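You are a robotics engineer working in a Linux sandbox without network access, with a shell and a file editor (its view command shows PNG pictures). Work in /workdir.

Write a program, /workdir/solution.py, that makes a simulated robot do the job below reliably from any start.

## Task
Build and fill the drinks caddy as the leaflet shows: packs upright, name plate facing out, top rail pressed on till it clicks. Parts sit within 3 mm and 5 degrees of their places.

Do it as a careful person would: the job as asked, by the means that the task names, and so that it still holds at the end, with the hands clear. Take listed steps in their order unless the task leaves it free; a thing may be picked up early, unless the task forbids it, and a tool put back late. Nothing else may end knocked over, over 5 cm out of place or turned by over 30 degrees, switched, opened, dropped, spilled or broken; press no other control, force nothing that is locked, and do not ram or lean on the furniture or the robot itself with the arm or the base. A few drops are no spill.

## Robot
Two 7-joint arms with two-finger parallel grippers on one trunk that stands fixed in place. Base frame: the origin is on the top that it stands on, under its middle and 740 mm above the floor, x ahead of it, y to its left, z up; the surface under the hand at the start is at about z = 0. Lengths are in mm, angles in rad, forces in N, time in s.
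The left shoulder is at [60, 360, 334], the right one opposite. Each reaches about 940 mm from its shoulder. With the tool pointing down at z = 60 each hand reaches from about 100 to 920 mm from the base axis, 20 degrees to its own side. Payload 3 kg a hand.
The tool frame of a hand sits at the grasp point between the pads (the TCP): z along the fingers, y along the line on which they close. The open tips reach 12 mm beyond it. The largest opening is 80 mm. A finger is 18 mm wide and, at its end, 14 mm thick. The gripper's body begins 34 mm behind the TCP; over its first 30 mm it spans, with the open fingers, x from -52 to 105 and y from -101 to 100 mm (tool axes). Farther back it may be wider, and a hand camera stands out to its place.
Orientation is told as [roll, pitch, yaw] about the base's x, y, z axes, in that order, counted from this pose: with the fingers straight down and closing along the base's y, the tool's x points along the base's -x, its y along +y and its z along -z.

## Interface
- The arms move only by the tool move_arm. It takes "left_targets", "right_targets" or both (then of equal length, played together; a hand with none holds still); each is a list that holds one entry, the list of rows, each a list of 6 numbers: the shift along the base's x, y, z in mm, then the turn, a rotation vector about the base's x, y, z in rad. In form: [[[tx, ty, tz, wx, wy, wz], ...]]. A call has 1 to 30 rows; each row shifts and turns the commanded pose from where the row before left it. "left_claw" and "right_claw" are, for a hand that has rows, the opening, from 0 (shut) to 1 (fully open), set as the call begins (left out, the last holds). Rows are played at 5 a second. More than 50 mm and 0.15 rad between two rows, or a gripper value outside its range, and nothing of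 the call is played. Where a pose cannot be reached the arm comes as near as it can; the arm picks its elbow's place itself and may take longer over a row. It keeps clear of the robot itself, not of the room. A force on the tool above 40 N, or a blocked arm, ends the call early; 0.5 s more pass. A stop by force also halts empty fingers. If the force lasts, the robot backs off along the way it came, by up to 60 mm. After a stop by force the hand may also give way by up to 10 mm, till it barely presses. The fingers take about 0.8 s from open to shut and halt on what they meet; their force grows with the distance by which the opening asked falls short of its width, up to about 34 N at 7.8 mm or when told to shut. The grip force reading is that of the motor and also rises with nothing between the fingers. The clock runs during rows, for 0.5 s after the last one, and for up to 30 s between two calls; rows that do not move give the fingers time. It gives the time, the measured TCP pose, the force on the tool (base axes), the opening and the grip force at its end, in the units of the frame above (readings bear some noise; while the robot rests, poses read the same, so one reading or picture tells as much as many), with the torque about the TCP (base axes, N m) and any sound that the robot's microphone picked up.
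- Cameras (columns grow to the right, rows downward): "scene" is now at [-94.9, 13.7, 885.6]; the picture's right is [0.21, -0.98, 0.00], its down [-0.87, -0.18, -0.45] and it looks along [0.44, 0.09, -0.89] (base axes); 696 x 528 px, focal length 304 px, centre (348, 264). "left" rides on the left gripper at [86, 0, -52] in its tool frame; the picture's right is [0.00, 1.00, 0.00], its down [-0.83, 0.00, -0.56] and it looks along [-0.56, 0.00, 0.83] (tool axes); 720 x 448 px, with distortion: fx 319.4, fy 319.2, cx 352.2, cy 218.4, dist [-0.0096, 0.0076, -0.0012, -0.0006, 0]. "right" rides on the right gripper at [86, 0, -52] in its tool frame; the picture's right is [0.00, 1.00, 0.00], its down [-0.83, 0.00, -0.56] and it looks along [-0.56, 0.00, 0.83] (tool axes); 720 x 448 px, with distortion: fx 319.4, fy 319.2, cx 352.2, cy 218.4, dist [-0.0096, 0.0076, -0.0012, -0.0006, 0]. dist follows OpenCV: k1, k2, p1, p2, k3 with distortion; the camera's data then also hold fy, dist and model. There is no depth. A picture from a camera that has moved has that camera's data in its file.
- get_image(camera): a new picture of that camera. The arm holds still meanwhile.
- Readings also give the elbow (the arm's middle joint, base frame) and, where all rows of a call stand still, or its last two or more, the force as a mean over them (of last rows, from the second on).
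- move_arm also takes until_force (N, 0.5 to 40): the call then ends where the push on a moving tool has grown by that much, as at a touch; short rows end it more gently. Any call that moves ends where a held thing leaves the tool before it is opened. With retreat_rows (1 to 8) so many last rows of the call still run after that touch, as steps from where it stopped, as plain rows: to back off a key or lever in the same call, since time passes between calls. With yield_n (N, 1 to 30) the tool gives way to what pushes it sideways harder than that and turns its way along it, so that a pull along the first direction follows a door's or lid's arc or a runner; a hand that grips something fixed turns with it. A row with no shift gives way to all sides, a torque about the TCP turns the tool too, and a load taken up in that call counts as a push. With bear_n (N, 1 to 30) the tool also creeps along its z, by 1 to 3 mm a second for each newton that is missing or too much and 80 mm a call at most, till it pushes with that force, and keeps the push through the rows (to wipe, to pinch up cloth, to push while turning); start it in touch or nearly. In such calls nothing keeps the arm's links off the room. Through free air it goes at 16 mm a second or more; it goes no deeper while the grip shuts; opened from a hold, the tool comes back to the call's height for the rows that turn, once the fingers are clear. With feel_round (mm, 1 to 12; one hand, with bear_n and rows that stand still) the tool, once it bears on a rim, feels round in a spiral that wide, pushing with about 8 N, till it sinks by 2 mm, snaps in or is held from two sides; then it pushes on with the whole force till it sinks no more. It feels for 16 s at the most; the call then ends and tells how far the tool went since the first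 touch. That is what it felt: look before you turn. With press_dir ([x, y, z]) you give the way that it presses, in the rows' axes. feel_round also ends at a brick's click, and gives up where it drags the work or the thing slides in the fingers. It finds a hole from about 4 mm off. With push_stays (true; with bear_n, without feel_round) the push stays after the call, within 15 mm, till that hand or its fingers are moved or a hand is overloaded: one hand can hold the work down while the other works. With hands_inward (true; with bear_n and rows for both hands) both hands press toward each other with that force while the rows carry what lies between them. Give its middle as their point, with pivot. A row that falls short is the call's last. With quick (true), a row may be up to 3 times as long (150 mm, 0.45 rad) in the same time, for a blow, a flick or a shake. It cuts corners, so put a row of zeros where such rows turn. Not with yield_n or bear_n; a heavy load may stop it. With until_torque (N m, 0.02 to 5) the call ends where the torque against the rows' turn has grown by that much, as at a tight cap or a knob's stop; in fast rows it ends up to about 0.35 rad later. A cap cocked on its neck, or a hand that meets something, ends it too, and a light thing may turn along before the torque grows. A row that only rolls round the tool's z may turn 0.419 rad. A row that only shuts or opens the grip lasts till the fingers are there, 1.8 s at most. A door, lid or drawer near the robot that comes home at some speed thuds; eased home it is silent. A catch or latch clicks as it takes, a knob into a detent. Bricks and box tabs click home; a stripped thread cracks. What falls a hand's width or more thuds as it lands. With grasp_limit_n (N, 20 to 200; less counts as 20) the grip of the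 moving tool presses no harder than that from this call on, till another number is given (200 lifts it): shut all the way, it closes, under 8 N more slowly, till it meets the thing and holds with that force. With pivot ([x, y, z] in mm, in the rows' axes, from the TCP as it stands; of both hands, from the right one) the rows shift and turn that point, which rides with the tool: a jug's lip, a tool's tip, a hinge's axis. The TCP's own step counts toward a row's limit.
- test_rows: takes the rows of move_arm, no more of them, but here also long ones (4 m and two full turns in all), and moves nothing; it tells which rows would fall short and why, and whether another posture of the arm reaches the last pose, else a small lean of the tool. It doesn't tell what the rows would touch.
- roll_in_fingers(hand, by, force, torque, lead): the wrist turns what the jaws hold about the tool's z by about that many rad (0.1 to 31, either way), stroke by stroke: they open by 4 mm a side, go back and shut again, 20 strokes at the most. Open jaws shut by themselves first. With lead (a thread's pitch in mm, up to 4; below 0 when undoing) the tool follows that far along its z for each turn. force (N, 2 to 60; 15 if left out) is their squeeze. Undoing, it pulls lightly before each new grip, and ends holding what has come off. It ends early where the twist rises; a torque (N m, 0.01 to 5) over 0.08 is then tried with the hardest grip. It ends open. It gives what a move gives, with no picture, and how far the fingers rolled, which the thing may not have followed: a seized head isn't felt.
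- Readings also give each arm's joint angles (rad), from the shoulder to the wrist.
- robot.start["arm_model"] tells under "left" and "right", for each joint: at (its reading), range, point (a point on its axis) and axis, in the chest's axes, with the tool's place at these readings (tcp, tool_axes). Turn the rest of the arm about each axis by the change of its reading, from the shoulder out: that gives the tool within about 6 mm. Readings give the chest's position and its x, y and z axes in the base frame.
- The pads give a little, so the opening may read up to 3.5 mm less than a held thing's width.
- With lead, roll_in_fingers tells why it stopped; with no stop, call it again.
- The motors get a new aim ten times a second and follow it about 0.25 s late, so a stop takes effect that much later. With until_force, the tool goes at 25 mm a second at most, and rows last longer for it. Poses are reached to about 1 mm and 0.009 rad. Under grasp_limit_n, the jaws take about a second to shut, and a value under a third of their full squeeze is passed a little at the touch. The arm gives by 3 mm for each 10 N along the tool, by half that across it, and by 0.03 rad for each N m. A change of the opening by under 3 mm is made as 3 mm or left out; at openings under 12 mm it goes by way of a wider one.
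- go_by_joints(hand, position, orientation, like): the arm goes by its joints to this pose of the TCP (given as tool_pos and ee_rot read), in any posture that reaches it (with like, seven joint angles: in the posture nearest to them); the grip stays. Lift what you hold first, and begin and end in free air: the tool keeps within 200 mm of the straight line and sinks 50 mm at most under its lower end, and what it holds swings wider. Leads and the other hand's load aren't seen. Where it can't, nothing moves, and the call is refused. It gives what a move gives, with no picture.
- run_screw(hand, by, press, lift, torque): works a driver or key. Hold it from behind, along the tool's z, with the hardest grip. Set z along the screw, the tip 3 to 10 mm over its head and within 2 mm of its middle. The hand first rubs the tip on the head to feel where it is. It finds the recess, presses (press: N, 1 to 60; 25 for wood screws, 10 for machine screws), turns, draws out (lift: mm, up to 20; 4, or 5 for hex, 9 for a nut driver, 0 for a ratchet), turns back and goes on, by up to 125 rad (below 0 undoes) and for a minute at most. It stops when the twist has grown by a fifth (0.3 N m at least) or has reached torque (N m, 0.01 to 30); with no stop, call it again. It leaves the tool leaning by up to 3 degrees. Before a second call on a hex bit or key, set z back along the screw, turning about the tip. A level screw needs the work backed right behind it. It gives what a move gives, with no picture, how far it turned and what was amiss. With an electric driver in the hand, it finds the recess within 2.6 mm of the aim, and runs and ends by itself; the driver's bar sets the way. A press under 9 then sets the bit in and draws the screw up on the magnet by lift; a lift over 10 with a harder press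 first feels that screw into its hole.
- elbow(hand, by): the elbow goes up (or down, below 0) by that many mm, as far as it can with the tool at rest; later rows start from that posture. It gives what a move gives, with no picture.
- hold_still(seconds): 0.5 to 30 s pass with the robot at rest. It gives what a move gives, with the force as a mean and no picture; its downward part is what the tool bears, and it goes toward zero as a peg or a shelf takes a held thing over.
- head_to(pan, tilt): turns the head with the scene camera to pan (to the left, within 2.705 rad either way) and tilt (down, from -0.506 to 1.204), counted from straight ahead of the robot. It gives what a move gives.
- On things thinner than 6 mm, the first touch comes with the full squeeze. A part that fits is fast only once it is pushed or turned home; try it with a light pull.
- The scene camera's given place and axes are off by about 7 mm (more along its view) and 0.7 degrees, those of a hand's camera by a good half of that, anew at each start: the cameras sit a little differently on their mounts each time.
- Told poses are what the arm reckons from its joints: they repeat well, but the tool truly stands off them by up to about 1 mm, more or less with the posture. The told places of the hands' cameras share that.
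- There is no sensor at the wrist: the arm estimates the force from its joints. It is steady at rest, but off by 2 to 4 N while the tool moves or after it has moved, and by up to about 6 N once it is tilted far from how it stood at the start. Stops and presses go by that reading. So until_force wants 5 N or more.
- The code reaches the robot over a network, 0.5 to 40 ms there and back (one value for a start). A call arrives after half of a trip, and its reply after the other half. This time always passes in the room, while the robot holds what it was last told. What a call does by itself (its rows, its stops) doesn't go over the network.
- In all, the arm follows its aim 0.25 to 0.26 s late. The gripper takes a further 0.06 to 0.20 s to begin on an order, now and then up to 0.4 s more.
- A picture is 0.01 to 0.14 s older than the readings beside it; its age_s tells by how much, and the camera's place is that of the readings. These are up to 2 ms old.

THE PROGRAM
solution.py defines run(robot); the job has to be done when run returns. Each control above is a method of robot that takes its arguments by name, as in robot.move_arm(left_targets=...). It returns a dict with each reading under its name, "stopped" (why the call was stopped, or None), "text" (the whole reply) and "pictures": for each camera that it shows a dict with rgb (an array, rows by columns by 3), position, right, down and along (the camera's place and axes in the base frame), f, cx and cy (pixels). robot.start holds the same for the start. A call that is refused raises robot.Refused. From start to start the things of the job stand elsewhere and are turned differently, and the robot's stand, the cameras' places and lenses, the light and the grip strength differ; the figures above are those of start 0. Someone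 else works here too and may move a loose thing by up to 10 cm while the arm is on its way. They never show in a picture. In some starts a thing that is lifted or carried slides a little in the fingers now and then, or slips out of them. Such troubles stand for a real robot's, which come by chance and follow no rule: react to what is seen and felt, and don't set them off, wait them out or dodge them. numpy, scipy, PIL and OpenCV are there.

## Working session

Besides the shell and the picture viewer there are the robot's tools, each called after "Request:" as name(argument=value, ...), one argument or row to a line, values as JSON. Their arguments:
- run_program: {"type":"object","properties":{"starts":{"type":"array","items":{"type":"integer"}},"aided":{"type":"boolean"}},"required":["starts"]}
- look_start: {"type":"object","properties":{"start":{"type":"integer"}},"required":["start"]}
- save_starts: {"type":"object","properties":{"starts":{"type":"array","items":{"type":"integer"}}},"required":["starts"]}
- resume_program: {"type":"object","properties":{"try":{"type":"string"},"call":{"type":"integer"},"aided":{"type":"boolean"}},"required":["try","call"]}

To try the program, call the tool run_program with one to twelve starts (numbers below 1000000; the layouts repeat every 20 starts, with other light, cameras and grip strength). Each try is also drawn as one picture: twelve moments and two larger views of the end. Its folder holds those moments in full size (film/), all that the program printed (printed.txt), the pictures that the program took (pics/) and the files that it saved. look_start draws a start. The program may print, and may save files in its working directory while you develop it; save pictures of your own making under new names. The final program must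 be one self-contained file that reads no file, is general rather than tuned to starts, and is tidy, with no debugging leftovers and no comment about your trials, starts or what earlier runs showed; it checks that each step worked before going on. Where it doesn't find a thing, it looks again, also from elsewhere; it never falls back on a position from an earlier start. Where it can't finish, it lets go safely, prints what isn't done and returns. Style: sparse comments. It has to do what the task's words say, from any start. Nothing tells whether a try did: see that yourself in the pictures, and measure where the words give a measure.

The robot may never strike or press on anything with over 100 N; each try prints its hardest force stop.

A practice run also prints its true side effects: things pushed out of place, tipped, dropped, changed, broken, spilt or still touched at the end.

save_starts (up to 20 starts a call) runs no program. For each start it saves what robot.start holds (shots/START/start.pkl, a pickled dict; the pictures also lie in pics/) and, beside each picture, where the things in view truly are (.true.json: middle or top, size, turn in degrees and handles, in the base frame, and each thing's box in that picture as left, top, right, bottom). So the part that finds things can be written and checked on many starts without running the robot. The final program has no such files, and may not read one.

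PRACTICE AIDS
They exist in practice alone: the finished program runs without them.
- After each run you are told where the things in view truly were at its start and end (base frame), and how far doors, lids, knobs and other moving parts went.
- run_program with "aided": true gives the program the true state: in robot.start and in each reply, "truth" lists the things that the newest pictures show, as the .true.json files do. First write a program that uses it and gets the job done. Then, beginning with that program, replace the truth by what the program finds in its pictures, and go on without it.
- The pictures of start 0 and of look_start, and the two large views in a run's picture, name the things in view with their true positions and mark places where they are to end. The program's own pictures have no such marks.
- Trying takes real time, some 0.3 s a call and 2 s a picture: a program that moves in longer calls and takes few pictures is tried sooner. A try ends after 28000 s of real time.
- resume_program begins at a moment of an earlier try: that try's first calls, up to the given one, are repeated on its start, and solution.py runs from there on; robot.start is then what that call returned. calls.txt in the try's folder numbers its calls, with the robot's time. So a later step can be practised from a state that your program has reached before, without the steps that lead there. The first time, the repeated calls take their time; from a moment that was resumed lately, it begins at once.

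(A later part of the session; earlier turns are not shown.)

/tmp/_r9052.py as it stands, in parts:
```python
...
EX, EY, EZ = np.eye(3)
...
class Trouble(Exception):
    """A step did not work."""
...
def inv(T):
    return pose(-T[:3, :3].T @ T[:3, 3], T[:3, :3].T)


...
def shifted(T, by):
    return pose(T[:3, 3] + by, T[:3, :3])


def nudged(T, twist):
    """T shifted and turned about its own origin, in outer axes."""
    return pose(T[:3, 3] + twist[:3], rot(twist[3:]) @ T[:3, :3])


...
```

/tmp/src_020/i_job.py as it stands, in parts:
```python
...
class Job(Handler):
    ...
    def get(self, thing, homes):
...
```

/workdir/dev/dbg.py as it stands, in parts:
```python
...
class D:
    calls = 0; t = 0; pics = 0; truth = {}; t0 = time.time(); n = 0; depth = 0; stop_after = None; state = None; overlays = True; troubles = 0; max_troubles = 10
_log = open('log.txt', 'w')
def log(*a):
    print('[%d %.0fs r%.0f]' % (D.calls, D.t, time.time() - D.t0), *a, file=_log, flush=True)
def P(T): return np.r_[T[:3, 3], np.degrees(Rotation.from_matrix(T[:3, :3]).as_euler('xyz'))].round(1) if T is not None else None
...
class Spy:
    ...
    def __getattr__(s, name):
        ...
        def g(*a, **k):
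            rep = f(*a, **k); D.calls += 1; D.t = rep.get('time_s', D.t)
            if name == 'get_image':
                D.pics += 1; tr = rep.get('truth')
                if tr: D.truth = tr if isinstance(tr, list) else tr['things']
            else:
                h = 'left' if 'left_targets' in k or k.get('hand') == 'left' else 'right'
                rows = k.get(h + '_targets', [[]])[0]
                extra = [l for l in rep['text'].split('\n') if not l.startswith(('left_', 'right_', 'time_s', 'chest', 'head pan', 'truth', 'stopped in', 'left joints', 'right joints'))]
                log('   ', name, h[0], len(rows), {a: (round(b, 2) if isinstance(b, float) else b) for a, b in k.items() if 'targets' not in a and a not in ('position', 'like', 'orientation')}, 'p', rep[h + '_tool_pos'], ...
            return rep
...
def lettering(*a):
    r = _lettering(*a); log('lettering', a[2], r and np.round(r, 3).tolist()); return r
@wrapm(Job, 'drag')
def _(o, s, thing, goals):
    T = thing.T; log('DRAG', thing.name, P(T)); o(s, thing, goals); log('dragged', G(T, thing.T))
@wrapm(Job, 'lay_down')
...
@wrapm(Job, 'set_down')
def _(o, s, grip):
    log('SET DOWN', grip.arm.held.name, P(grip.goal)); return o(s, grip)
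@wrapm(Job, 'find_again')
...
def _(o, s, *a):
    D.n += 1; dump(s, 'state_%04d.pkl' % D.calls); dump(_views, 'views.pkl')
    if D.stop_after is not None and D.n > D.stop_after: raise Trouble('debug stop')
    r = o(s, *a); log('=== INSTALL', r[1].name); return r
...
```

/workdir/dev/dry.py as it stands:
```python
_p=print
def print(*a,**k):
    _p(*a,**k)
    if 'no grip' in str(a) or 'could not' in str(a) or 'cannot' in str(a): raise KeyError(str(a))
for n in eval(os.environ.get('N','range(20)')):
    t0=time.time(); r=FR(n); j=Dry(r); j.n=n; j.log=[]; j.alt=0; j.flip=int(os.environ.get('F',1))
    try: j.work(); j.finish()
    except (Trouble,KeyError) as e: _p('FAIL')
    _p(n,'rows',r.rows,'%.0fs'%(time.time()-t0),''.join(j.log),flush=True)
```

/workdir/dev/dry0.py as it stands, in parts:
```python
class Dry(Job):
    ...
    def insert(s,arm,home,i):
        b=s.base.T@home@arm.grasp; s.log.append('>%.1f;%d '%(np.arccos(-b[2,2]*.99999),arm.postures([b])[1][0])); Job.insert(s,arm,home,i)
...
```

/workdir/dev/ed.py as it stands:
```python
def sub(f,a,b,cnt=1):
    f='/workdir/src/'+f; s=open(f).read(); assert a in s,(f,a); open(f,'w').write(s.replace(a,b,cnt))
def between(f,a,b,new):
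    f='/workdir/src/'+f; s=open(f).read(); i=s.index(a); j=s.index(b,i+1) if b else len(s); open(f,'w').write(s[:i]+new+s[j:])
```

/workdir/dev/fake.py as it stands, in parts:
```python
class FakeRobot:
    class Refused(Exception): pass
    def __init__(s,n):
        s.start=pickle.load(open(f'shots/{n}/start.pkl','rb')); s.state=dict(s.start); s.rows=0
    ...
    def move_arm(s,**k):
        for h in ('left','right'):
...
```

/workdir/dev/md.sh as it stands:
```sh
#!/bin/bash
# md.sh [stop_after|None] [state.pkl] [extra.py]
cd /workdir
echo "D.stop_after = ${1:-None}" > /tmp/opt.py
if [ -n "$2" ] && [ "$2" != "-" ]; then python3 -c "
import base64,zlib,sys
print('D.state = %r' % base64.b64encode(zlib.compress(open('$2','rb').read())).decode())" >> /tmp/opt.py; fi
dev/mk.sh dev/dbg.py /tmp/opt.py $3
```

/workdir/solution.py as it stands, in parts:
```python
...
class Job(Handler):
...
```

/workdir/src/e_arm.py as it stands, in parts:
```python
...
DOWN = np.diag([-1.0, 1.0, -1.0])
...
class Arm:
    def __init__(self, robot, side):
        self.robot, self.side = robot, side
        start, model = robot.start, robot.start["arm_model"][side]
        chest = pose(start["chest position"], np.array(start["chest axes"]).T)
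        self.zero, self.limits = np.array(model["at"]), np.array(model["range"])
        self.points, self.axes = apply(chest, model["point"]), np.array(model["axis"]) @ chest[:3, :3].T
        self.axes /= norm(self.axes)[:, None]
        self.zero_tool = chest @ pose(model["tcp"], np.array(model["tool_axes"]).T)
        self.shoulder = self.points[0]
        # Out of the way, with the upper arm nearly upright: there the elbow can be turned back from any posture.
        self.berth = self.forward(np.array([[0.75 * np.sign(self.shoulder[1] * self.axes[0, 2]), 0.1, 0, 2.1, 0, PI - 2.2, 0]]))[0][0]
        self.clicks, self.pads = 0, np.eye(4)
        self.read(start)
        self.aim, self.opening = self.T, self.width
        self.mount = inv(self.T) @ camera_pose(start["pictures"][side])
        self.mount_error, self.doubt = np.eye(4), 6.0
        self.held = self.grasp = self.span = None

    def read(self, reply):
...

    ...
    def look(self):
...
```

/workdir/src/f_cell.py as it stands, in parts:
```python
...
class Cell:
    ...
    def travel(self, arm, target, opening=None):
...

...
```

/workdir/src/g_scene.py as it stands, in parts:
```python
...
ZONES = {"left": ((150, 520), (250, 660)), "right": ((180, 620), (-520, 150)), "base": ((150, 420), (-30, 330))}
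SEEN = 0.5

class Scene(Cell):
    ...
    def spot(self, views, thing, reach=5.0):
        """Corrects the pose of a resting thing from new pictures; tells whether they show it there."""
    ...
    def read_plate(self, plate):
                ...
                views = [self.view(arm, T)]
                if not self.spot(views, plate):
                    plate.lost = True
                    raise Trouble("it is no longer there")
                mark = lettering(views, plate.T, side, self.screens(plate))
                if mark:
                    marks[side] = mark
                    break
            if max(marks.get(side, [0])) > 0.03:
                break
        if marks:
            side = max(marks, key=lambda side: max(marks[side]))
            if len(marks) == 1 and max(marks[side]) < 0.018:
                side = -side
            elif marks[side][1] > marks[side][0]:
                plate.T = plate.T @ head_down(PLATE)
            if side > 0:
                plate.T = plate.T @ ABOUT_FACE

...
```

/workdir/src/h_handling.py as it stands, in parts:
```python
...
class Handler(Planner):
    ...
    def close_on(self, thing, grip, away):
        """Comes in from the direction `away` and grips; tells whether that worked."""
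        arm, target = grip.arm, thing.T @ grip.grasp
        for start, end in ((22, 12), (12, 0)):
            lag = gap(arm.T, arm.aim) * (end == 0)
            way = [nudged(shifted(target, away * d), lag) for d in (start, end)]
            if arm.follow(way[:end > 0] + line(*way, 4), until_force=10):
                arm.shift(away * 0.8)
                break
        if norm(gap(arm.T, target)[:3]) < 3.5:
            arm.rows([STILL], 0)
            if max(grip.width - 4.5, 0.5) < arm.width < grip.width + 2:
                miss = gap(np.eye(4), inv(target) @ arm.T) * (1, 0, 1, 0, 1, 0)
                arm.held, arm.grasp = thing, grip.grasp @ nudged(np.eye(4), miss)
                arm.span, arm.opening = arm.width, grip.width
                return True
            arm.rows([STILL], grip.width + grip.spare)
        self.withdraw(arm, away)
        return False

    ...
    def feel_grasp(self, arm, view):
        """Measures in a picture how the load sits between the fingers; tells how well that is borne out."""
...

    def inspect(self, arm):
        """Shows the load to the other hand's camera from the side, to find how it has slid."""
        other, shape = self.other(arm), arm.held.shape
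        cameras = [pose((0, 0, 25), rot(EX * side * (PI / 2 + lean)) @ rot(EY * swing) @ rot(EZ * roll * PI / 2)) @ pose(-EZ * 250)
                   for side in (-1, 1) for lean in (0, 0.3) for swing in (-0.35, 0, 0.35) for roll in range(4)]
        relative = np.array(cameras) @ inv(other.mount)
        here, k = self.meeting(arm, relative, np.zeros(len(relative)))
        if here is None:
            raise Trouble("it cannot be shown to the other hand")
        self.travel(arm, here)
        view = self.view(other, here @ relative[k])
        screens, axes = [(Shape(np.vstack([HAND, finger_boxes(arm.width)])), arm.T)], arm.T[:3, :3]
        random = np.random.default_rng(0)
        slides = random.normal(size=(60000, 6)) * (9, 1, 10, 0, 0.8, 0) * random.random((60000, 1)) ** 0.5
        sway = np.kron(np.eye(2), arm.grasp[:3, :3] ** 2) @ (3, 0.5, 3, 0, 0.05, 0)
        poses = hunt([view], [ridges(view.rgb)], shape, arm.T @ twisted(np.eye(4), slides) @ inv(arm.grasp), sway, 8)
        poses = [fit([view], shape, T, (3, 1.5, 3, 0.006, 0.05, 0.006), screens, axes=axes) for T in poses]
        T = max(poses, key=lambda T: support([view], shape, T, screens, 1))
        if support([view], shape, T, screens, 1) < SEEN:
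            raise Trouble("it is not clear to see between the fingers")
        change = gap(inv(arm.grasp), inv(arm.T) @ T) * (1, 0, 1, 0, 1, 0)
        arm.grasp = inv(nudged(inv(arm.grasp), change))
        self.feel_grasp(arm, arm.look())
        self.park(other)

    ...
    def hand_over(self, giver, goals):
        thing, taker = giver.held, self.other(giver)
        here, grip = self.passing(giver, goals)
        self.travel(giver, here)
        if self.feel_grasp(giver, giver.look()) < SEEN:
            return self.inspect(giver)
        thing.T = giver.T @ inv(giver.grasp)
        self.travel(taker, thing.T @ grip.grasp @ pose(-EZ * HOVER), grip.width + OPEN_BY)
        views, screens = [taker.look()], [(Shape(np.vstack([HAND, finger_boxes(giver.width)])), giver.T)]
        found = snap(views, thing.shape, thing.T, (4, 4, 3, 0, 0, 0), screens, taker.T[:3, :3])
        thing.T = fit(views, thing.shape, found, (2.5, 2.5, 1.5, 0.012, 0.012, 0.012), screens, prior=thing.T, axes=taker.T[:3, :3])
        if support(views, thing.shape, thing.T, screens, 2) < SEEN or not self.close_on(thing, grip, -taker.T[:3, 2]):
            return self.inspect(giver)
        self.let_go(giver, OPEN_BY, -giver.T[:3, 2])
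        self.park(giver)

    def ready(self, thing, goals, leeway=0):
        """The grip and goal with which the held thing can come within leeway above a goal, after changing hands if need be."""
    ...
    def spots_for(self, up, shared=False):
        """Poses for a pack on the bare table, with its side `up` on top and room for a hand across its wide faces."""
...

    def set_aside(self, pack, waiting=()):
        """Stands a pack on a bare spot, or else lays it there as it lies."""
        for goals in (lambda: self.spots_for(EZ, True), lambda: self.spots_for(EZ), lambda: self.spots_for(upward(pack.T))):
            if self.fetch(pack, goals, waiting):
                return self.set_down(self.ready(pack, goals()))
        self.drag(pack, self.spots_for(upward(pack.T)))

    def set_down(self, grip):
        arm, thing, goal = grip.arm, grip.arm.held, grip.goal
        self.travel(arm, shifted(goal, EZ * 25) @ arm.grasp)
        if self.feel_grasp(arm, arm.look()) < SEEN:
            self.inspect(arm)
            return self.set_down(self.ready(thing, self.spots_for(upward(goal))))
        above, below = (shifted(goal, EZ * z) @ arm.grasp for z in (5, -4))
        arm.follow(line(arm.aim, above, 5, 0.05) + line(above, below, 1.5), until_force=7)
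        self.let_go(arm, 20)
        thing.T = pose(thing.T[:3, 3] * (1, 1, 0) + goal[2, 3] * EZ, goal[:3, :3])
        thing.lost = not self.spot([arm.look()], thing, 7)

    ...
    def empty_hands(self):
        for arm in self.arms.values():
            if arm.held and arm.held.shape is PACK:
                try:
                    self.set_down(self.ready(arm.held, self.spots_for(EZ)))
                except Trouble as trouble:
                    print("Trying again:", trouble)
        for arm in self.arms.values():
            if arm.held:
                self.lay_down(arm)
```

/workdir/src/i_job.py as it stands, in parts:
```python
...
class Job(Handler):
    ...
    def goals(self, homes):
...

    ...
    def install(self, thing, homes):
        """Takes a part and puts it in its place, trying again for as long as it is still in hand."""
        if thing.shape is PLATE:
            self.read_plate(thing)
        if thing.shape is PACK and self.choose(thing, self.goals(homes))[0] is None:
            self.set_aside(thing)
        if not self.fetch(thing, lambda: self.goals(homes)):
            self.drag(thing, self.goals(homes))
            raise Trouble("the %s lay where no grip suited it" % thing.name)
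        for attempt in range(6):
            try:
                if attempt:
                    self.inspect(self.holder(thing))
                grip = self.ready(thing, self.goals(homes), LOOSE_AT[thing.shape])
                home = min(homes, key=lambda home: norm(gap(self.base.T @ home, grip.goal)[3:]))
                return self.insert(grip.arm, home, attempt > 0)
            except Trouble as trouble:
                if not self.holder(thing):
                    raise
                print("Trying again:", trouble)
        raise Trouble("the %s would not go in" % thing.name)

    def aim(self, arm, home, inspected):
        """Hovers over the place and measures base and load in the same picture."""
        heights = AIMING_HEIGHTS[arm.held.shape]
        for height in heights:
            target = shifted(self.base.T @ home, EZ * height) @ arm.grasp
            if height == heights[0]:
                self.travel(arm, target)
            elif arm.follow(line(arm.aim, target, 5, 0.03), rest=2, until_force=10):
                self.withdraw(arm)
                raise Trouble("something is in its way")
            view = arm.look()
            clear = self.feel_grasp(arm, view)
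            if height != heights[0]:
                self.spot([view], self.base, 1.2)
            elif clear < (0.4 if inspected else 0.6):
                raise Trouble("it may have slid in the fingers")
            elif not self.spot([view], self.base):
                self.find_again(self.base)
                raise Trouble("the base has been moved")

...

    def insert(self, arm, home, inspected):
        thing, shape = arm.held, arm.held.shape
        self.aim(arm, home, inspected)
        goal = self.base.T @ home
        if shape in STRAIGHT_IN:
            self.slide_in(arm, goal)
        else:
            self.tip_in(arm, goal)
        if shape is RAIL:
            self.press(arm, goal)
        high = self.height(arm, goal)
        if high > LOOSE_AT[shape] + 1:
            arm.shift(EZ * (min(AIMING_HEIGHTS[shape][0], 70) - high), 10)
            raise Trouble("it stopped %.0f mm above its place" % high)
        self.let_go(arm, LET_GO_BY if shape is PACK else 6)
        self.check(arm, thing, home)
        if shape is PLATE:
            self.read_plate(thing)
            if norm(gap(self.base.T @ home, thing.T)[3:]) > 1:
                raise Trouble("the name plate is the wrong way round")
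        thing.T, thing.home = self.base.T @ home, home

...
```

View /workdir/v/m.png

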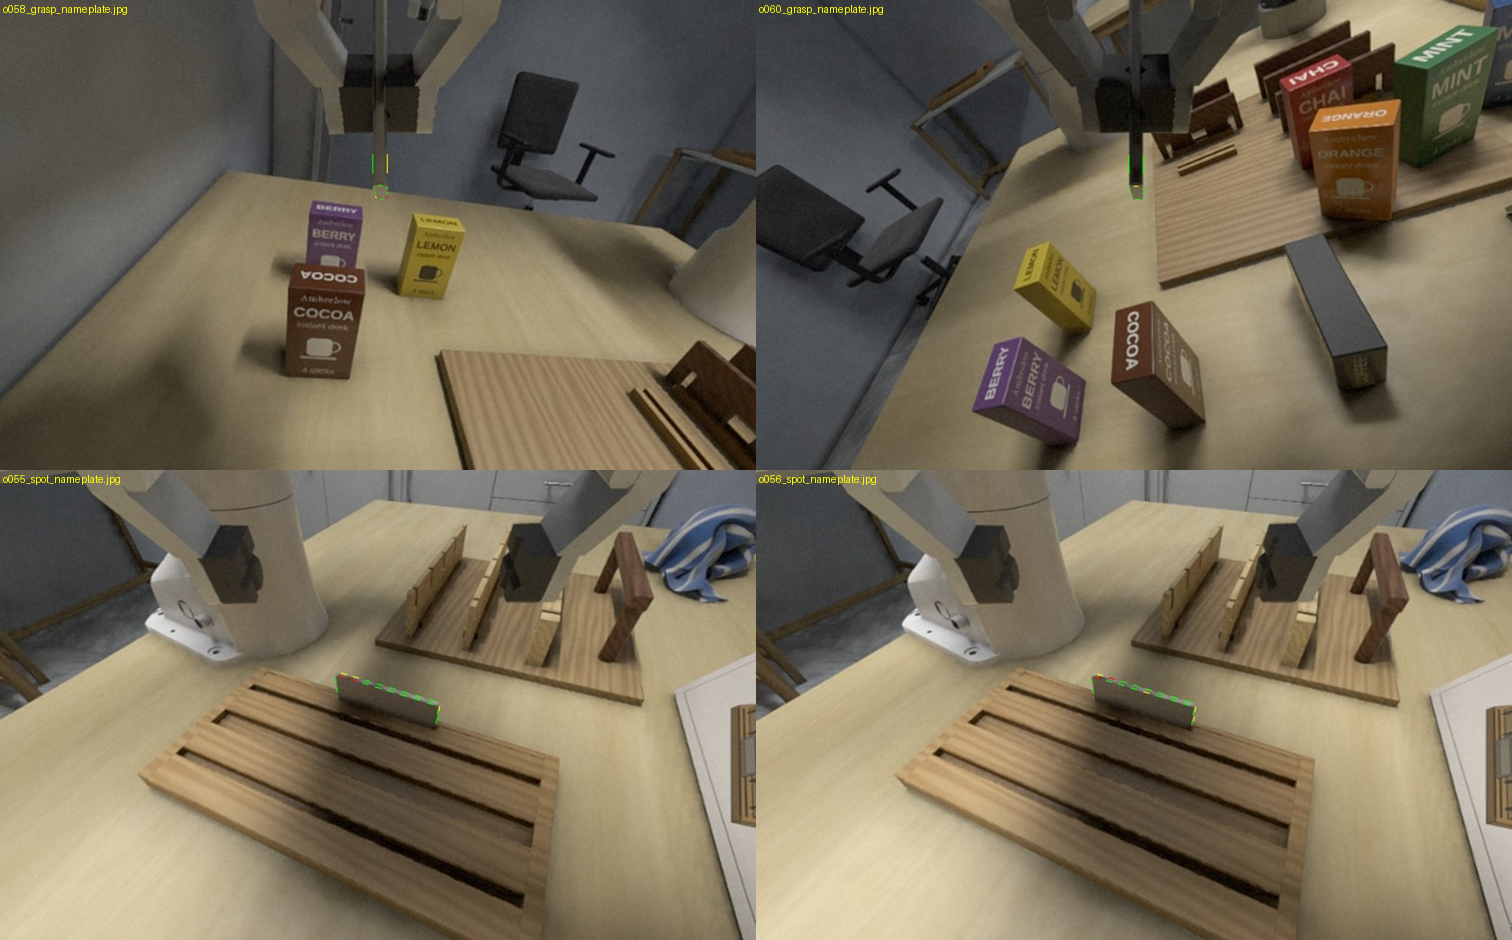

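```bash
cd /workdir && cat > /tmp/e.py <<'EOF'
from ed import *
sub('g_scene.py','SEEN = 0.5','SEEN, PRINTED = 0.5, 0.09')
sub('g_scene.py','max(marks.get(side, [0])) > 0.03','max(marks.get(side, [0])) > PRINTED')
sub('g_scene.py','''            if len(marks) == 1 and max(marks[side]) < 0.018:
                side = -side
            elif marks[side][1] > marks[side][0]:
''','''            if len(marks) == 1 and max(marks[side]) < PRINTED:
                side = -side
            elif marks[side][1] > max(marks[side][0], PRINTED):
''')
sub('e_arm.py','        self.held = self.grasp = self.span = None\n','        self.held = self.grasp = self.span = self.inspected = None\n')
sub('h_handling.py','arm.span, arm.opening = arm.width, grip.width','arm.span, arm.opening, arm.inspected = arm.width, grip.width, False')
sub('h_handling.py','''    def inspect(self, arm):''','''    def has_slid(self, arm, least=SEEN, view=None):
        """Whether a picture casts doubt on how the load sits; right after an inspection that takes more."""
        inspected, arm.inspected = arm.inspected, False
        return self.feel_grasp(arm, view or arm.look()) < least - 0.25 * inspected

    def inspect(self, arm):''')
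sub('h_handling.py','''        arm.grasp = inv(nudged(inv(arm.grasp), change))
''','''        arm.grasp, arm.inspected = inv(nudged(inv(arm.grasp), change)), True
''')
sub('h_handling.py','if self.feel_grasp(giver, giver.look()) < SEEN:','if self.has_slid(giver):')
sub('h_handling.py','''                return self.set_down(self.ready(pack, goals()))
''','''                return self.set_down(pack, goals())
''')
between('h_handling.py','    def set_down(self, grip):','        above, below =','''    def set_down(self, thing, goals):
        for _ in range(3):
            grip = self.ready(thing, goals)
            arm, goal = grip.arm, grip.goal
            self.travel(arm, shifted(goal, EZ * 25) @ arm.grasp)
            if not self.has_slid(arm):
                break
            self.inspect(arm)
        else:
            raise Trouble("it does not stay put between the fingers")
''')
sub('h_handling.py','self.set_down(self.ready(arm.held, self.spots_for(EZ)))','self.set_down(arm.held, self.spots_for(EZ))')
sub('i_job.py','return self.insert(grip.arm, home, attempt > 0)','return self.insert(grip.arm, home)')
sub('i_job.py','def aim(self, arm, home, inspected):','def aim(self, arm, home):')
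sub('i_job.py','''            clear = self.feel_grasp(arm, view)
            if height != heights[0]:
                self.spot([view], self.base, 1.2)
            elif clear < (0.4 if inspected else 0.6):
''','''            if height != heights[0]:
                self.feel_grasp(arm, view)
                self.spot([view], self.base, 1.2)
            elif self.has_slid(arm, 0.6, view):
''')
sub('i_job.py','def insert(self, arm, home, inspected):','def insert(self, arm, home):')
sub('i_job.py','self.aim(arm, home, inspected)','self.aim(arm, home)')
EOF
PYTHONPATH=dev python3 /tmp/e.py
python3 - <<'EOF'
f='/workdir/dev/dbg.py'; s=open(f).read()
s=s.replace("troubles = 0; max_troubles = 10","troubles = 0; max_troubles = 10; limit = 3600")
s=s.replace("            rep = f(*a, **k); D.calls += 1;","            if time.time() - D.t0 > D.limit: D.limit = 1e9; raise RuntimeError('real time limit')\n            rep = f(*a, **k); D.calls += 1;")
s=s.replace("raise Trouble('debug stop')","raise RuntimeError('debug stop')")
s=s.replace("""def _(o, s, grip):
    log('SET DOWN', grip.arm.held.name, P(grip.goal)); return o(s, grip)""","""def _(o, s, thing, goals):
    log('SET DOWN', thing.name); return o(s, thing, goals)""")
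s=s.replace("r and np.round(r, 3).tolist()","r and np.round(np.array(r, float), 3).tolist()")
open(f,'w').write(s)
EOF
grep -n "set_down" dev/*.py | head; cat dev/dr.sh; cat dev/r.sh; cat dev/dry0.py | head -120; cat dev/rv.py; cat dev/tplan.py; cat /tmp/ins.py
```

```text
dev/dbg.py:153:@wrapm(Job, 'set_down')
dev/dry0.py:45:    def set_down(s,grip):
dev/dry0.py:46:        s.log.append('>aside' if grip.goal[2,2]>.9 else '>lying'); Job.set_down(s,grip)
#!/bin/bash
cd /workdir; export OMP_NUM_THREADS=1
echo "$@" | tr ' ' '\n' | xargs -P2 -I{} bash -c 'N="({},)" timeout 400 dev/r.sh dev/fake.py dev/dry0.py dev/dry.py > /tmp/dry_{}.txt 2>&1; cat /tmp/dry_{}.txt'
#!/bin/bash
cd /workdir; cat src/[a-y]_*.py dev/dv.py "$@" > /tmp/_r$$.py; python3 /tmp/_r$$.py; rm /tmp/_r$$.py
class Dry(Job):
    def survey(s):
        n=s.n; T=json.load(open(f'shots/{n}/pics/000_scene.true.json'))['things']
        sh={'caddy':BASE,'long':SIDE,'thick':MIDDLE,'dark':DIVIDER,'name':PLATE}; nm={'long':'long side','thick':'middle wall','dark':'divider','name':'name plate'}
        for t in T:
            k=t['name'].split()[0]; c=t['centre']; yaw=np.radians(t['yaw'])
            if k=='caddy': s.base.T=flat(c[0],c[1],0,yaw); s.things.append(s.base)
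            elif k in sh: s.things.append(Thing(nm[k],sh[k],flat(c[0],c[1],10,yaw+PI/2*(k=='dark'))))
            elif k in TINTS:
                if t['tilt']<10: R=rot(EZ*yaw)
                elif c[2]==23 and t['tilt']==90: R=rot(EZ*(yaw+PI/2*s.alt))@rot(EY*PI/2*s.flip)
                else: R=rot(EZ*yaw)@rot(EX*np.radians(t['tilt'])*(s.flip if t['tilt']>85 else 1))
                s.things.append(Thing(k,PACK,pose(c-R@(0,0,41),R)))
        dy=-100*(n in (2,5,6,18))
        for x,y in ((226,-55),(272,-55),(318,-55),(226,-195),(272,-195)):
            if min(norm(d.T[:2,3]-(x,y+dy)) for d in s.loose(DIVIDER))>30: s.things.append(Thing('divider',DIVIDER,flat(x,y+dy,10,PI/2)))
        m=s.loose(MIDDLE)[0]
        for k in (70,135):
            U=m.T@flat(0,-k*np.sign(m.T[0,1]),0)
            if min(norm(d.T[:2,3]-U[:2,3]) for d in s.loose(SIDE))>30: s.things.append(Thing('long side',SIDE,U))
        m=s.loose(MIDDLE)[0]; s.things.append(Thing('top rail',RAIL,m.T@flat(0,70*np.sign(m.T[0,1]),0)))
        dy=-100*(n in (2,5,6,18)); s.leaflet.T=leaning(492,180+dy); s.things.append(s.leaflet); s.outlines=s.trays(); s.racks=[Thing('rack',RACKS[t.shape],t.T) for t in s.things if t.shape in RACKS]
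        for k,spots in (('orange',[(457,-92),(460,-20),(410,50),(520,-420)]),('coffee',[(463,-125),(500,-380),(450,-400)]),('mint',[(420,-23),(410,50),(520,-420)]),('cocoa',[(396,-165),(500,-380),(450,-400)]),('chai',[(380,-89),(420,-100),(460,-20),(410,50),(520,-420)]),('malt',[(446,-17),(420,40),(500,-380),(450,-400)])):
            if k not in [t.name for t in s.things]:
                for x,y in spots:
                    U=flat(x,y+dy,10,-PI/2)
                    if not overlaps(PACK,U,s.screens(),-1+1e-3): break
                s.things.append(Thing(k,PACK,U))
    def spot(s,*a): return True
    def feel_grasp(s,*a): return 1
    def hand_over(s,giver,goals):
        th=giver.held; Job.hand_over(s,giver,goals); s.log.append('<H%d,%d>'%(giver.meet,s.other(giver).postures([s.other(giver).T])[1][0]))
    def let_go(s,arm,*a):
        arm.meet=arm.postures([arm.T])[1][0]; Job.let_go(s,arm,*a)
    def close_on(s,thing,grip,away):
        s.robot.w=grip.width; return Job.close_on(s,thing,grip,away)
    def read_plate(s,plate):
        if s.face: plate.T=plate.T@ABOUT_FACE; s.face=0
    def press(s,arm,goal): arm.shift(-EZ*10)
    def check(s,arm,thing,home): thing.home,thing.T=home,s.base.T@home
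    def take(s,thing,grip):
        r=Job.take(s,thing,grip); a=thing.T@grip.grasp
        s.log.append('%s%s(%.1f%s;c%.0f)'%(thing.name[:3],'' if grip.arm.side=='right' else '/L',np.arccos(-a[2,2]*.99999),',x%d'%grip.grasp[0,3] if abs(grip.grasp[0,3])>24 else '',grip.cost))
        return r
    def set_down(s,grip):
        s.log.append('>aside' if grip.goal[2,2]>.9 else '>lying'); Job.set_down(s,grip)
    def insert(s,arm,home,i):
        b=s.base.T@home@arm.grasp; s.log.append('>%.1f;%d '%(np.arccos(-b[2,2]*.99999),arm.postures([b])[1][0])); Job.insert(s,arm,home,i)
class FR(FakeRobot):
    def move_arm(s,**k):
        for h in ('left','right'):
            if h+'_claw' in k: s.state[h+'_width']=k[h+'_claw']*80 or s.w-1
        return FakeRobot.move_arm(s,**k)
Arm.look=lambda s:None
Dry.face=int(os.environ.get('FACE',0))

snap=lambda views,shape,T,*a,**k:T
fit=lambda views,shape,T,*a,**k:T
support=lambda *a,**k:1

_route=Job.route
def route(s,arm,target):
    try: return _route(s,arm,target)
    except Trouble:
        poses,q=s.waypoints(arm,[arm.aim,target],True)
        print('NO WAY',arm.side,arm.held and arm.held.name,arm.aim[:3,3],arm.aim[:3,2],'->',target[:3,3],target[:3,2],'q',q[:2],'room',s.clearance(arm,poses).round(0)[:14]); raise
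Job.route=route
import io
SHAPES={k:v for k,v in list(globals().items()) if isinstance(v,Shape)}
class Unpk(pickle.Unpickler):
    def persistent_load(s,k): return None if k in('robot','view') else SHAPES[k]
    def find_class(s,m,n): return (lambda name: globals()[name]) if n=='eval' else super().find_class(m,n)
class Run:
    def __init__(s,d):
        s.d=d; s.V=Unpk(open(d+'/views.pkl','rb')).load(); s.files=[f for f in sorted(glob.glob(d+'/pics/*_[lr]*.png'),key=lambda f:int(os.path.basename(f).split('_')[0])) if '/000_' not in f]
    def view(s,k,late=False):
        v=s.V[k]; a=FakeArm.__new__(FakeArm); a.__dict__.update(v)
        if late:
            w=[x for x in s.V.values() if x['side']==v['side']][-1]; a.mount_error=w['mount_error']; a.doubt=0
        if 'T' not in v: a.T=camera_pose(loadpic(s.files[k-1]))@inv(a.mount)
        V=View(loadpic(s.files[k-1]),a); V.info=v; return V
    def things(s,k): return [(n,SHAPES[sh] if isinstance(sh,str) else sh,T,home,lost) for n,sh,T,home,lost in s.V[k]['things']]
    def truth(s,k,name): return [t for t in s.V[k]['truth'] if name in t['name']]
def P(T): return np.r_[T[:3, 3], np.degrees(Rotation.from_matrix(T[:3, :3]).as_euler('xyz'))].round(1)
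snap=lambda views,shape,T,*a,**k:T
fit=lambda views,shape,T,*a,**k:T
support=lambda *a,**k:1
Dry.survey=lambda s:None
def fa(s,th): th.lost=False
Dry.find_again=fa
def drag(s,th,g):
    T=th.T; Job.drag(s,th,g); s.log.append('[DRAG %s]'%(th.T[:2,3]-T[:2,3]).round(0))
Dry.drag=drag
def take(s,thing,grip):
    r=Job.take(s,thing,grip); a=thing.T@grip.grasp; g=grip.grasp
    s.log.append('%s%s%s(%.1f x%d y%.0f sk%.2f sp%d c%.0f)'%('*'*(thing is s.fell),thing.name[:3],'' if grip.arm.side=='right' else '/L',np.arccos(-a[2,2]*.99999),g[0,3],abs(g[1,3]),abs(g[1,1])*by_edges(g),grip.spare,grip.cost)); return r
Dry.take=take
for n,(R,nm,i,ks) in enumerate(A):
    if n not in sel: continue
    j,thing=scene(n); j.__class__=Dry; j.log=[]; j.fell=thing
    th0=R.things(min(k for k in R.V if len(R.V[k]['things'])>=19))
    for t,(_,_,T,_,_) in zip(j.things,th0): t.T,t.lost=T,False
    thing.T=pickle.load(open('/tmp/fall_%d.pkl'%n,'rb'))
    if thing.shape is PACK: continue
    while j.todo[0][0][1] is not thing.shape:
        for name,sh,homes in j.todo.pop(0):
            t=[t for t in j.loose() if t.name==name][0]; t.home=homes[0]; t.T=j.base.T@t.home
    del j.todo[1:]
    t0=time.time()
    try: j.work()
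    except Trouble as e: print('FAIL',e)
    print(n,nm,P(thing.T if thing.home is None else pickle.load(open('/tmp/fall_%d.pkl'%n,'rb')))[2:4],'%.0fs'%(time.time()-t0),''.join(j.log),flush=True)
def ins(s,arm): s.log.append('[INSPECT]')
Dry.inspect=ins
```

```bash
cd /workdir && grep -nE "INSTALL|TAKE|PRINT|CHECKED|HANDOVER|INSPECT|inspected|FIND AGAIN|found again|DRAG|dragged|DROPPED|lettering|PLATE|LAY" runs/025_start66/log.txt | cut -c1-220 | head -30; ls runs/025_start66/*.pkl; grep -nE "INSTALL|TAKE|PRINT|CHECKED|HANDOVER|INSPECT|inspected|FIND AGAIN|found again|DRAG|dragged|DROPPED|lettering|PLATE|LAY|STOP" runs/025_start62/log.txt | cut -c1-250 | head -70
```

```text
99:[59 109s r239] === INSTALL name plate
105:[62 147s r281] lettering 1 [0.41499999165534973, 0.05999999865889549]
106:[62 147s r281] PLATE read [  -0.12   -0.26    0.09   -0.02   -0.02 -179.82]
107:[62 147s r284] TAKE cocoa right [ 362.8 -261.     9.5   -0.2    0.1   18.3] grasp [   0.     0.    72.  -180.   -11.5  -90. ] w 45.3 cost 1.5 goal [ 568. -200.    0.    0.    0.  -90.]
141:[78 178s r345] TAKE name plate right [ 317.8 -295.1   10.    -0.    -0.   -90. ] grasp [-16.    0.   31.  180.  -21.8  -0. ] w 4.2 cost 2.1 goal [268.6 139.5   9.4   0.   -0.  155.4]
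162:[87 192s r375] DROPPED name plate [-7.43 -0.39  7.42 -0.   -0.   -0.05]
163:[87 192s r375] PRINT Trying again: test drop
164:[87 192s r375] FIND AGAIN name plate [ 309.9 -294.8   57.4    0.1    0.1  -93. ]
184:[101 216s r438] found again [ 274.7 -292.1   21.2  102.7   -0.4   89.8] truth name plate [292.0, -292.0, 17.0] d=[-0.8 -0.1  0.4] yaw -90.0 tilt 71 lost: []
185:[101 216s r440] === INSTALL name plate
189:[103 238s r472] lettering 1 [0.024000000208616257, 0.024000000208616257]
190:[103 238s r472] PLATE read [  0.44  -0.01   0.46 175.56  -0.36 -39.69]
191:[103 238s r475] DRAG name plate [ 275.1 -292.1   21.7 -102.7    0.4  -90.2]
192:[103 238s r483] PRINT Trying again: no grip suits it
193:[103 238s r485] === INSTALL name plate
197:[105 252s r507] lettering -1 [0.023000000044703484, 0.023000000044703484]
198:[105 252s r507] PLATE read [ 0.2   0.08  0.42 -0.02  0.01 -0.13]
199:[105 252s r510] DRAG name plate [ 275.3 -292.    22.1 -102.7    0.4  -90.4]
200:[105 252s r517] PRINT Trying again: no grip suits it
201:[105 252s r520] === INSTALL name plate
205:[107 266s r545] lettering -1 [0.02199999988079071, 0.020999999716877937]
206:[107 266s r545] PLATE read [ 0.56 -0.   -0.05 -0.    0.    0.33]
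207:[107 266s r547] DRAG name plate [ 275.9 -292.    22.  -102.7    0.4  -90. ]
208:[107 266s r553] PRINT Trying again: no grip suits it
209:[107 266s r556] === INSTALL name plate
213:[109 279s r579] lettering -1 [0.02199999988079071, 0.020999999716877937]
214:[109 279s r579] PLATE read [-0.08  0.02  0.01 -0.01  0.   -0.12]
215:[109 279s r581] DRAG name plate [ 275.8 -292.    22.  -102.7    0.4  -90.2]
216:[109 279s r588] PRINT Trying again: no grip suits it
217:[109 279s r590] === INSTALL name plate
runs/025_start66/state_0059.pkl
runs/025_start66/state_0101.pkl
runs/025_start66/state_0103.pkl
runs/025_start66/state_0105.pkl
runs/025_start66/state_0107.pkl
runs/025_start66/state_0109.pkl
runs/025_start66/state_0111.pkl
runs/025_start66/views.pkl
90:[55 101s r224] === INSTALL name plate
96:[58 139s r263] lettering 1 [0.2029999941587448, 0.03700000047683716]
97:[58 139s r263] PLATE read [   0.1    -0.48   -0.17   -0.06    0.01 -179.88]
98:[58 139s r265] TAKE berry right [ 379.4 -331.5    9.5   -0.1    0.2   90.8] grasp [  0.    0.   72.  180.  -11.5 180. ] w 25.3 cost 0.5 goal [ 568. -250.    0.    0.    0.    0.]
124:[71 164s r311]     move_arm r 11 {'until_force': 7} p [568.9, -250.1, 71.2] F [0.7, -2.1, 1.3] w 25.2 gf 43.4 STOP in row 11 (right hand): touch 
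132:[74 166s r317] TAKE name plate right [ 317.3 -294.3   10.    -0.     0.   -89.6] grasp [  0.    0.   27.  180.   21.8  -0. ] w 4.2 cost 3.7 goal [240.   14.4  10.   -0.    0.   -5.5]
153:[83 190s r365] DROPPED name plate [-3.6   4.8   9.97 -0.    0.    0.  ]
154:[83 190s r365] PRINT Trying again: test drop
155:[83 190s r365] FIND AGAIN name plate [ 314.  -287.7   60.5   -0.2    0.1  -89.6]
177:[99 224s r444] found again [ 313.6 -288.3   19.8    0.2    0.    90.3] truth name plate [313.0, -288.0, 36.0] d=[ 0.6 -0.3  0.8] yaw -90.0 tilt 0 lost: []
178:[99 224s r444] === INSTALL name plate
183:[101 247s r476] lettering 1 [0.18400000035762787, 0.03099999949336052]
184:[101 247s r476] PLATE read [   0.81   -0.34   -1.14   -0.23   -0.03 -179.89]
185:[101 247s r477] TAKE name plate right [ 314.4 -288.6   18.7    0.     0.   -89.6] grasp [  0.    0.   27.  180.  -34.4 180. ] w 4.2 cost 4.1 goal [240.   14.4  10.   -0.    0.   -5.5]
227:[121 284s r582]     move_arm r 10 {'until_force': 7} p [241.7, 15.5, 54.3] F [2.1, 0.4, 0.6] w 3.1 gf 43.0 STOP in row 4 (right hand): touch 
238:[125 290s r598]     move_arm r 10 {'until_force': 7} p [241.4, 15.4, 53.4] F [1.9, -1.9, 1.5] w 3.1 gf 42.6 STOP in row 4 (right hand): touch 
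247:[128 294s r610]     move_arm r 10 {'until_force': 7} p [240.7, 14.1, 54.1] F [2.4, 0.8, 2.1] w 3.1 gf 43.3 STOP in row 3 (right hand): touch 
262:[134 303s r636]     move_arm r 10 {'until_force': 7} p [241.6, 15.5, 50.3] F [1.5, -3.4, 1.2] w 3.1 gf 43.1 STOP in row 3 (right hand): touch 
271:[137 308s r646]     move_arm r 10 {'until_force': 7} p [240.9, 13.8, 50.3] F [1.7, 0.1, 2.7] w 3.1 gf 43.3 STOP in row 5 (right hand): touch 
276:[138 309s r650] PRINT Trying again: it stopped 13 mm above its place
277:[138 309s r650] INSPECT name plate [   1.4    0.6   27.9  179.8  -34.2 -179.6]
297:[149 337s r732] inspected [   1.8    0.2   36.1  179.9  -31.  -179.7]
312:[156 352s r759]     move_arm r 10 {'until_force': 7} p [240.0, 14.9, 56.5] F [-0.5, -1.6, 1.4] w 3.1 gf 42.5 STOP in row 8 (right hand): touch 
319:[158 355s r764]     move_arm r 10 {'until_force': 7} p [240.2, 15.2, 55.2] F [0.8, 0.4, 0.3] w 3.1 gf 43.1 STOP in row 9 (right hand): touch 
322:[159 359s r770]     move_arm r 14 {'until_force': 14} p [239.8, 15.2, 51.6] F [4.8, -1.9, 0.6] w 3.1 gf 42.6 STOP in row 14 (right hand): touch 
327:[160 360s r773] PRINT Trying again: it stopped 6 mm above its place
328:[160 360s r773] INSPECT name plate [   1.6    0.3   36.2  179.9  -31.  -179.8]
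344:[169 387s r837] inspected [   2.2    0.2   40.7  179.9  -30.2 -179.8]
357:[175 400s r869]     move_arm r 10 {'until_force': 7} p [238.8, 14.7, 57.3] F [0.1, -0.3, 0.9] w 2.8 gf 43.1 STOP in row 9 (right hand): touch 
360:[176 403s r876]     move_arm r 14 {'until_force': 14} p [239.9, 14.7, 54.0] F [4.5, -0.8, -0.2] w 2.8 gf 43.2 STOP in row 14 (right hand): touch 
376:[182 410s r887] CHECKED name plate True truth name plate [237.0, 15.0, 27.0] d=[ 0.9 -0.2 -0.4] yaw -6.0 tilt 0
380:[184 413s r894] lettering -1 [0.2759999930858612, 0.017999999225139618]
381:[184 413s r894] PLATE read [-0.28  0.77  0.48  0.   -0.   -0.15]
382:[184 413s r897] === INSTALL long side
383:[184 413s r897] TAKE long side left [295.7 396.2  10.1   0.1   0.   92.7] grasp [  0.    0.   49.  180.  -34.4 180. ] w 6.0 cost 4.2 goal [248.6 116.3   9.6   0.    0.   -6. ]
410:[196 436s r937] DROPPED long side [-4.06 -0.18 -0.79 -0.01  0.1  -0.05]
411:[196 436s r937] PRINT Trying again: test drop
412:[196 436s r937] FIND AGAIN long side [286.1 397.2  49.6   5.8   0.1  90.4]
428:[208 452s r1011] PRINT Looking again: the long side is missing
451:[224 503s r1135] found again [294.3 395.4  23.6  98.7   0.2  90.8] truth long side [321.0, 396.0, 19.0] d=[-0.  -0.3  0.5] yaw -89.0 tilt 101 lost: []
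452:[224 503s r1143] === INSTALL long side
453:[224 503s r1144] TAKE long side left [230.6 393.1  10.1   0.2  -0.   92.7] grasp [ 84.    0.   46.  180.   34.4  -0. ] w 6.0 cost 5.7 goal [248.6 116.3   9.6   0.    0.   -6. ]
480:[236 559s r1228]     move_arm l 10 {'until_force': 7} p [331.3, 107.6, 58.4] F [1.2, -0.3, 0.0] w 5.6 gf 43.6 STOP in row 9 (left hand): touch 
483:[237 562s r1235]     move_arm l 11 {'until_force': 14} p [333.1, 107.1, 57.1] F [-2.9, -1.3, 0.4] w 5.6 gf 43.4 STOP in row 11 (left hand): touch 
499:[243 570s r1249] CHECKED long side True truth long side [249.0, 116.0, 37.0] d=[-0.7  0.2  0.1] yaw 174.0 tilt 0
500:[243 570s r1252] === INSTALL long side
501:[243 570s r1255] DRAG long side [294.3 395.4  23.6  98.7   0.2  90.8]
505:[246 592s r1285]     move_arm l 11 {'until_force': 7} p [321.0, 395.7, 34.4] F [1.7, -1.7, 1.7] w 0.0 gf 28.7 STOP in row 10 (left hand): touch 
507:[247 594s r1287]     move_arm l 4 {'bear_n': 8, 'press_dir': [0, 0, -1]} p [309.5, 395.9, 36.4] F [1.7, -0.7, -1.2] w 0.0 gf 0.1 STOP in row 4 (left hand): the force on the tool passed its limit at 40 N (the readings are from after the stop) stop
511:[248 596s r1290] dragged [-18.31  -0.25  -2.09   0.3   -8.65   0.  ]
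512:[248 596s r1290] PRINT Trying again: the long side lay where no grip suited it
513:[248 596s r1290] FIND AGAIN long side [276.  395.1  21.5  90.    0.   90.8]
537:[264 619s r1383] found again [ 284.2  398.2   27.8 -105.2    0.   -87.4] truth long side [310.0, 399.0, 20.0] d=[0.2 0.4 0.7] yaw -87.0 tilt 106 lost: []
538:[264 619s r1386] === INSTALL long side
539:[264 619s r1389] DRAG long side [ 284.2  398.2   27.8 -105.2    0.   -87.4]
544:[267 660s r1440]     move_arm l 11 {'until_force': 7} p [310.6, 399.1, 36.3] F [1.0, -1.4, 1.5] w 0.0 gf 30.3 STOP in row 10 (left hand): touch stops so far: 1, the hardest at 40 N
550:[269 665s r1450] dragged [  2.73 -59.94   0.     0.     0.     0.  ]
551:[269 665s r1450] PRINT Trying again: the long side lay where no grip suited it
552:[269 665s r1450] FIND AGAIN long side [ 286.9  338.2   27.8 -105.2    0.   -87.4]
576:[285 688s r1530] found again [ 289.1  338.2   27.2 -105.1    0.   -87.3] truth long side [315.0, 339.0, 20.0] d=[0.2 0.4 0.1] yaw -87.0 tilt 105 lost: []
577:[285 688s r1530] PRINT Trying again: debug stop
578:[285 688s r1530] PRINT Trying again: debug stop
579:[285 688s r1530] PRINT Trying again: debug stop
580:[285 688s r1530] PRINT Trying again: debug stop
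581:[285 688s r1530] PRINT Trying again: debug stop
582:[285 688s r1530] PRINT Giving up: debug stop
583:[285 688s r1530] PRINT Not done: long side, middle wall, divider, divider, divider, divider, divider, berry, coffee, chai, malt, orange, cocoa, lemon, mint, top rail
```

```bash
cd /workdir && python3 - <<'EOF'
f='/workdir/dev/dry0.py'; s=open(f).read()
s=s.replace("""    def set_down(s,grip):
        s.log.append('>aside' if grip.goal[2,2]>.9 else '>lying'); Job.set_down(s,grip)
    def insert(s,arm,home,i):""","""    def set_down(s,thing,goals):
        Job.set_down(s,thing,goals); s.log.append('>aside' if thing.T[2,2]>.9 else '>lying')
    def insert(s,arm,home):""").replace("Job.insert(s,arm,home,i)","Job.insert(s,arm,home)")
open(f,'w').write(s)
EOF
time dev/dr.sh 3 12; dev/md.sh None && tail -3 solution.py
```

```text
12 rows 2053 159s coc/L(0.0;c0)>asidenam/L(0.6;c7)>0.6;0 lon/L(0.4,x-84;c4)>0.4;0 lon/L(0.4;c1)>0.4;0 mid/L(0.2,x-28;c4)>0.2;1 div/L(0.4;c4)>0.4;0 div/L(0.2;c4)>0.2;0 div/L(0.2;c2)>0.2;0 div(0.4;c3)>0.4;0 cha(0.2;c0)>asidediv/L(0.4;c3)>0.4;0 mal/L(0.4;c2)>0.4;0 cha/L(0.4;c1)>0.4;0 cof/L(0.2;c1)>0.2;0 ber/L(0.2;c1)>0.2;0 min/L(0.6;c2)>0.6;0 lem(0.2;c9)<H0,0>>0.8;0 coc/L(0.4;c2)>0.4;0 ora/L(0.6;c10)>asideora/L(0.2;c2)>0.2;0 top/L(0.4;c2)>0.4;0 
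3 rows 2035 178s ber/L(0.0;c0)>asidenam(0.8,x32;c8)>0.8;1 lon/L(0.2,x-28;c3)>0.2;0 lon/L(0.6;c2)>0.6;0 mid/L(0.2;c2)>0.2;0 div(0.4;c3)>0.4;0 div(0.2;c1)>0.2;0 div(0.2;c3)>0.2;0 cha(0.2;c0)>asidediv/L(0.2;c2)>0.2;0 div/L(0.2;c2)>0.2;0 ber/L(0.2;c1)>0.2;0 cha/L(0.2;c0)>0.2;0 mal/L(0.2;c1)>0.2;0 coc/L(0.0;c1)>asidecof/L(0.2;c0)>0.2;0 ora/L(0.4;c2)>0.4;0 coc/L(0.4;c1)>0.4;0 lem(0.4;c7)<H0,0>>0.2;0 min/L(0.2;c1)>0.2;0 top/L(0.2;c0)>0.2;0 
        log(traceback.format_exc()); _print(traceback.format_exc()[-600:])
    dump(_views, 'views.pkl'); log('END')
D.stop_after = None
real	2m59.707s
user	5m18.159s
sys	0m17.623s
```

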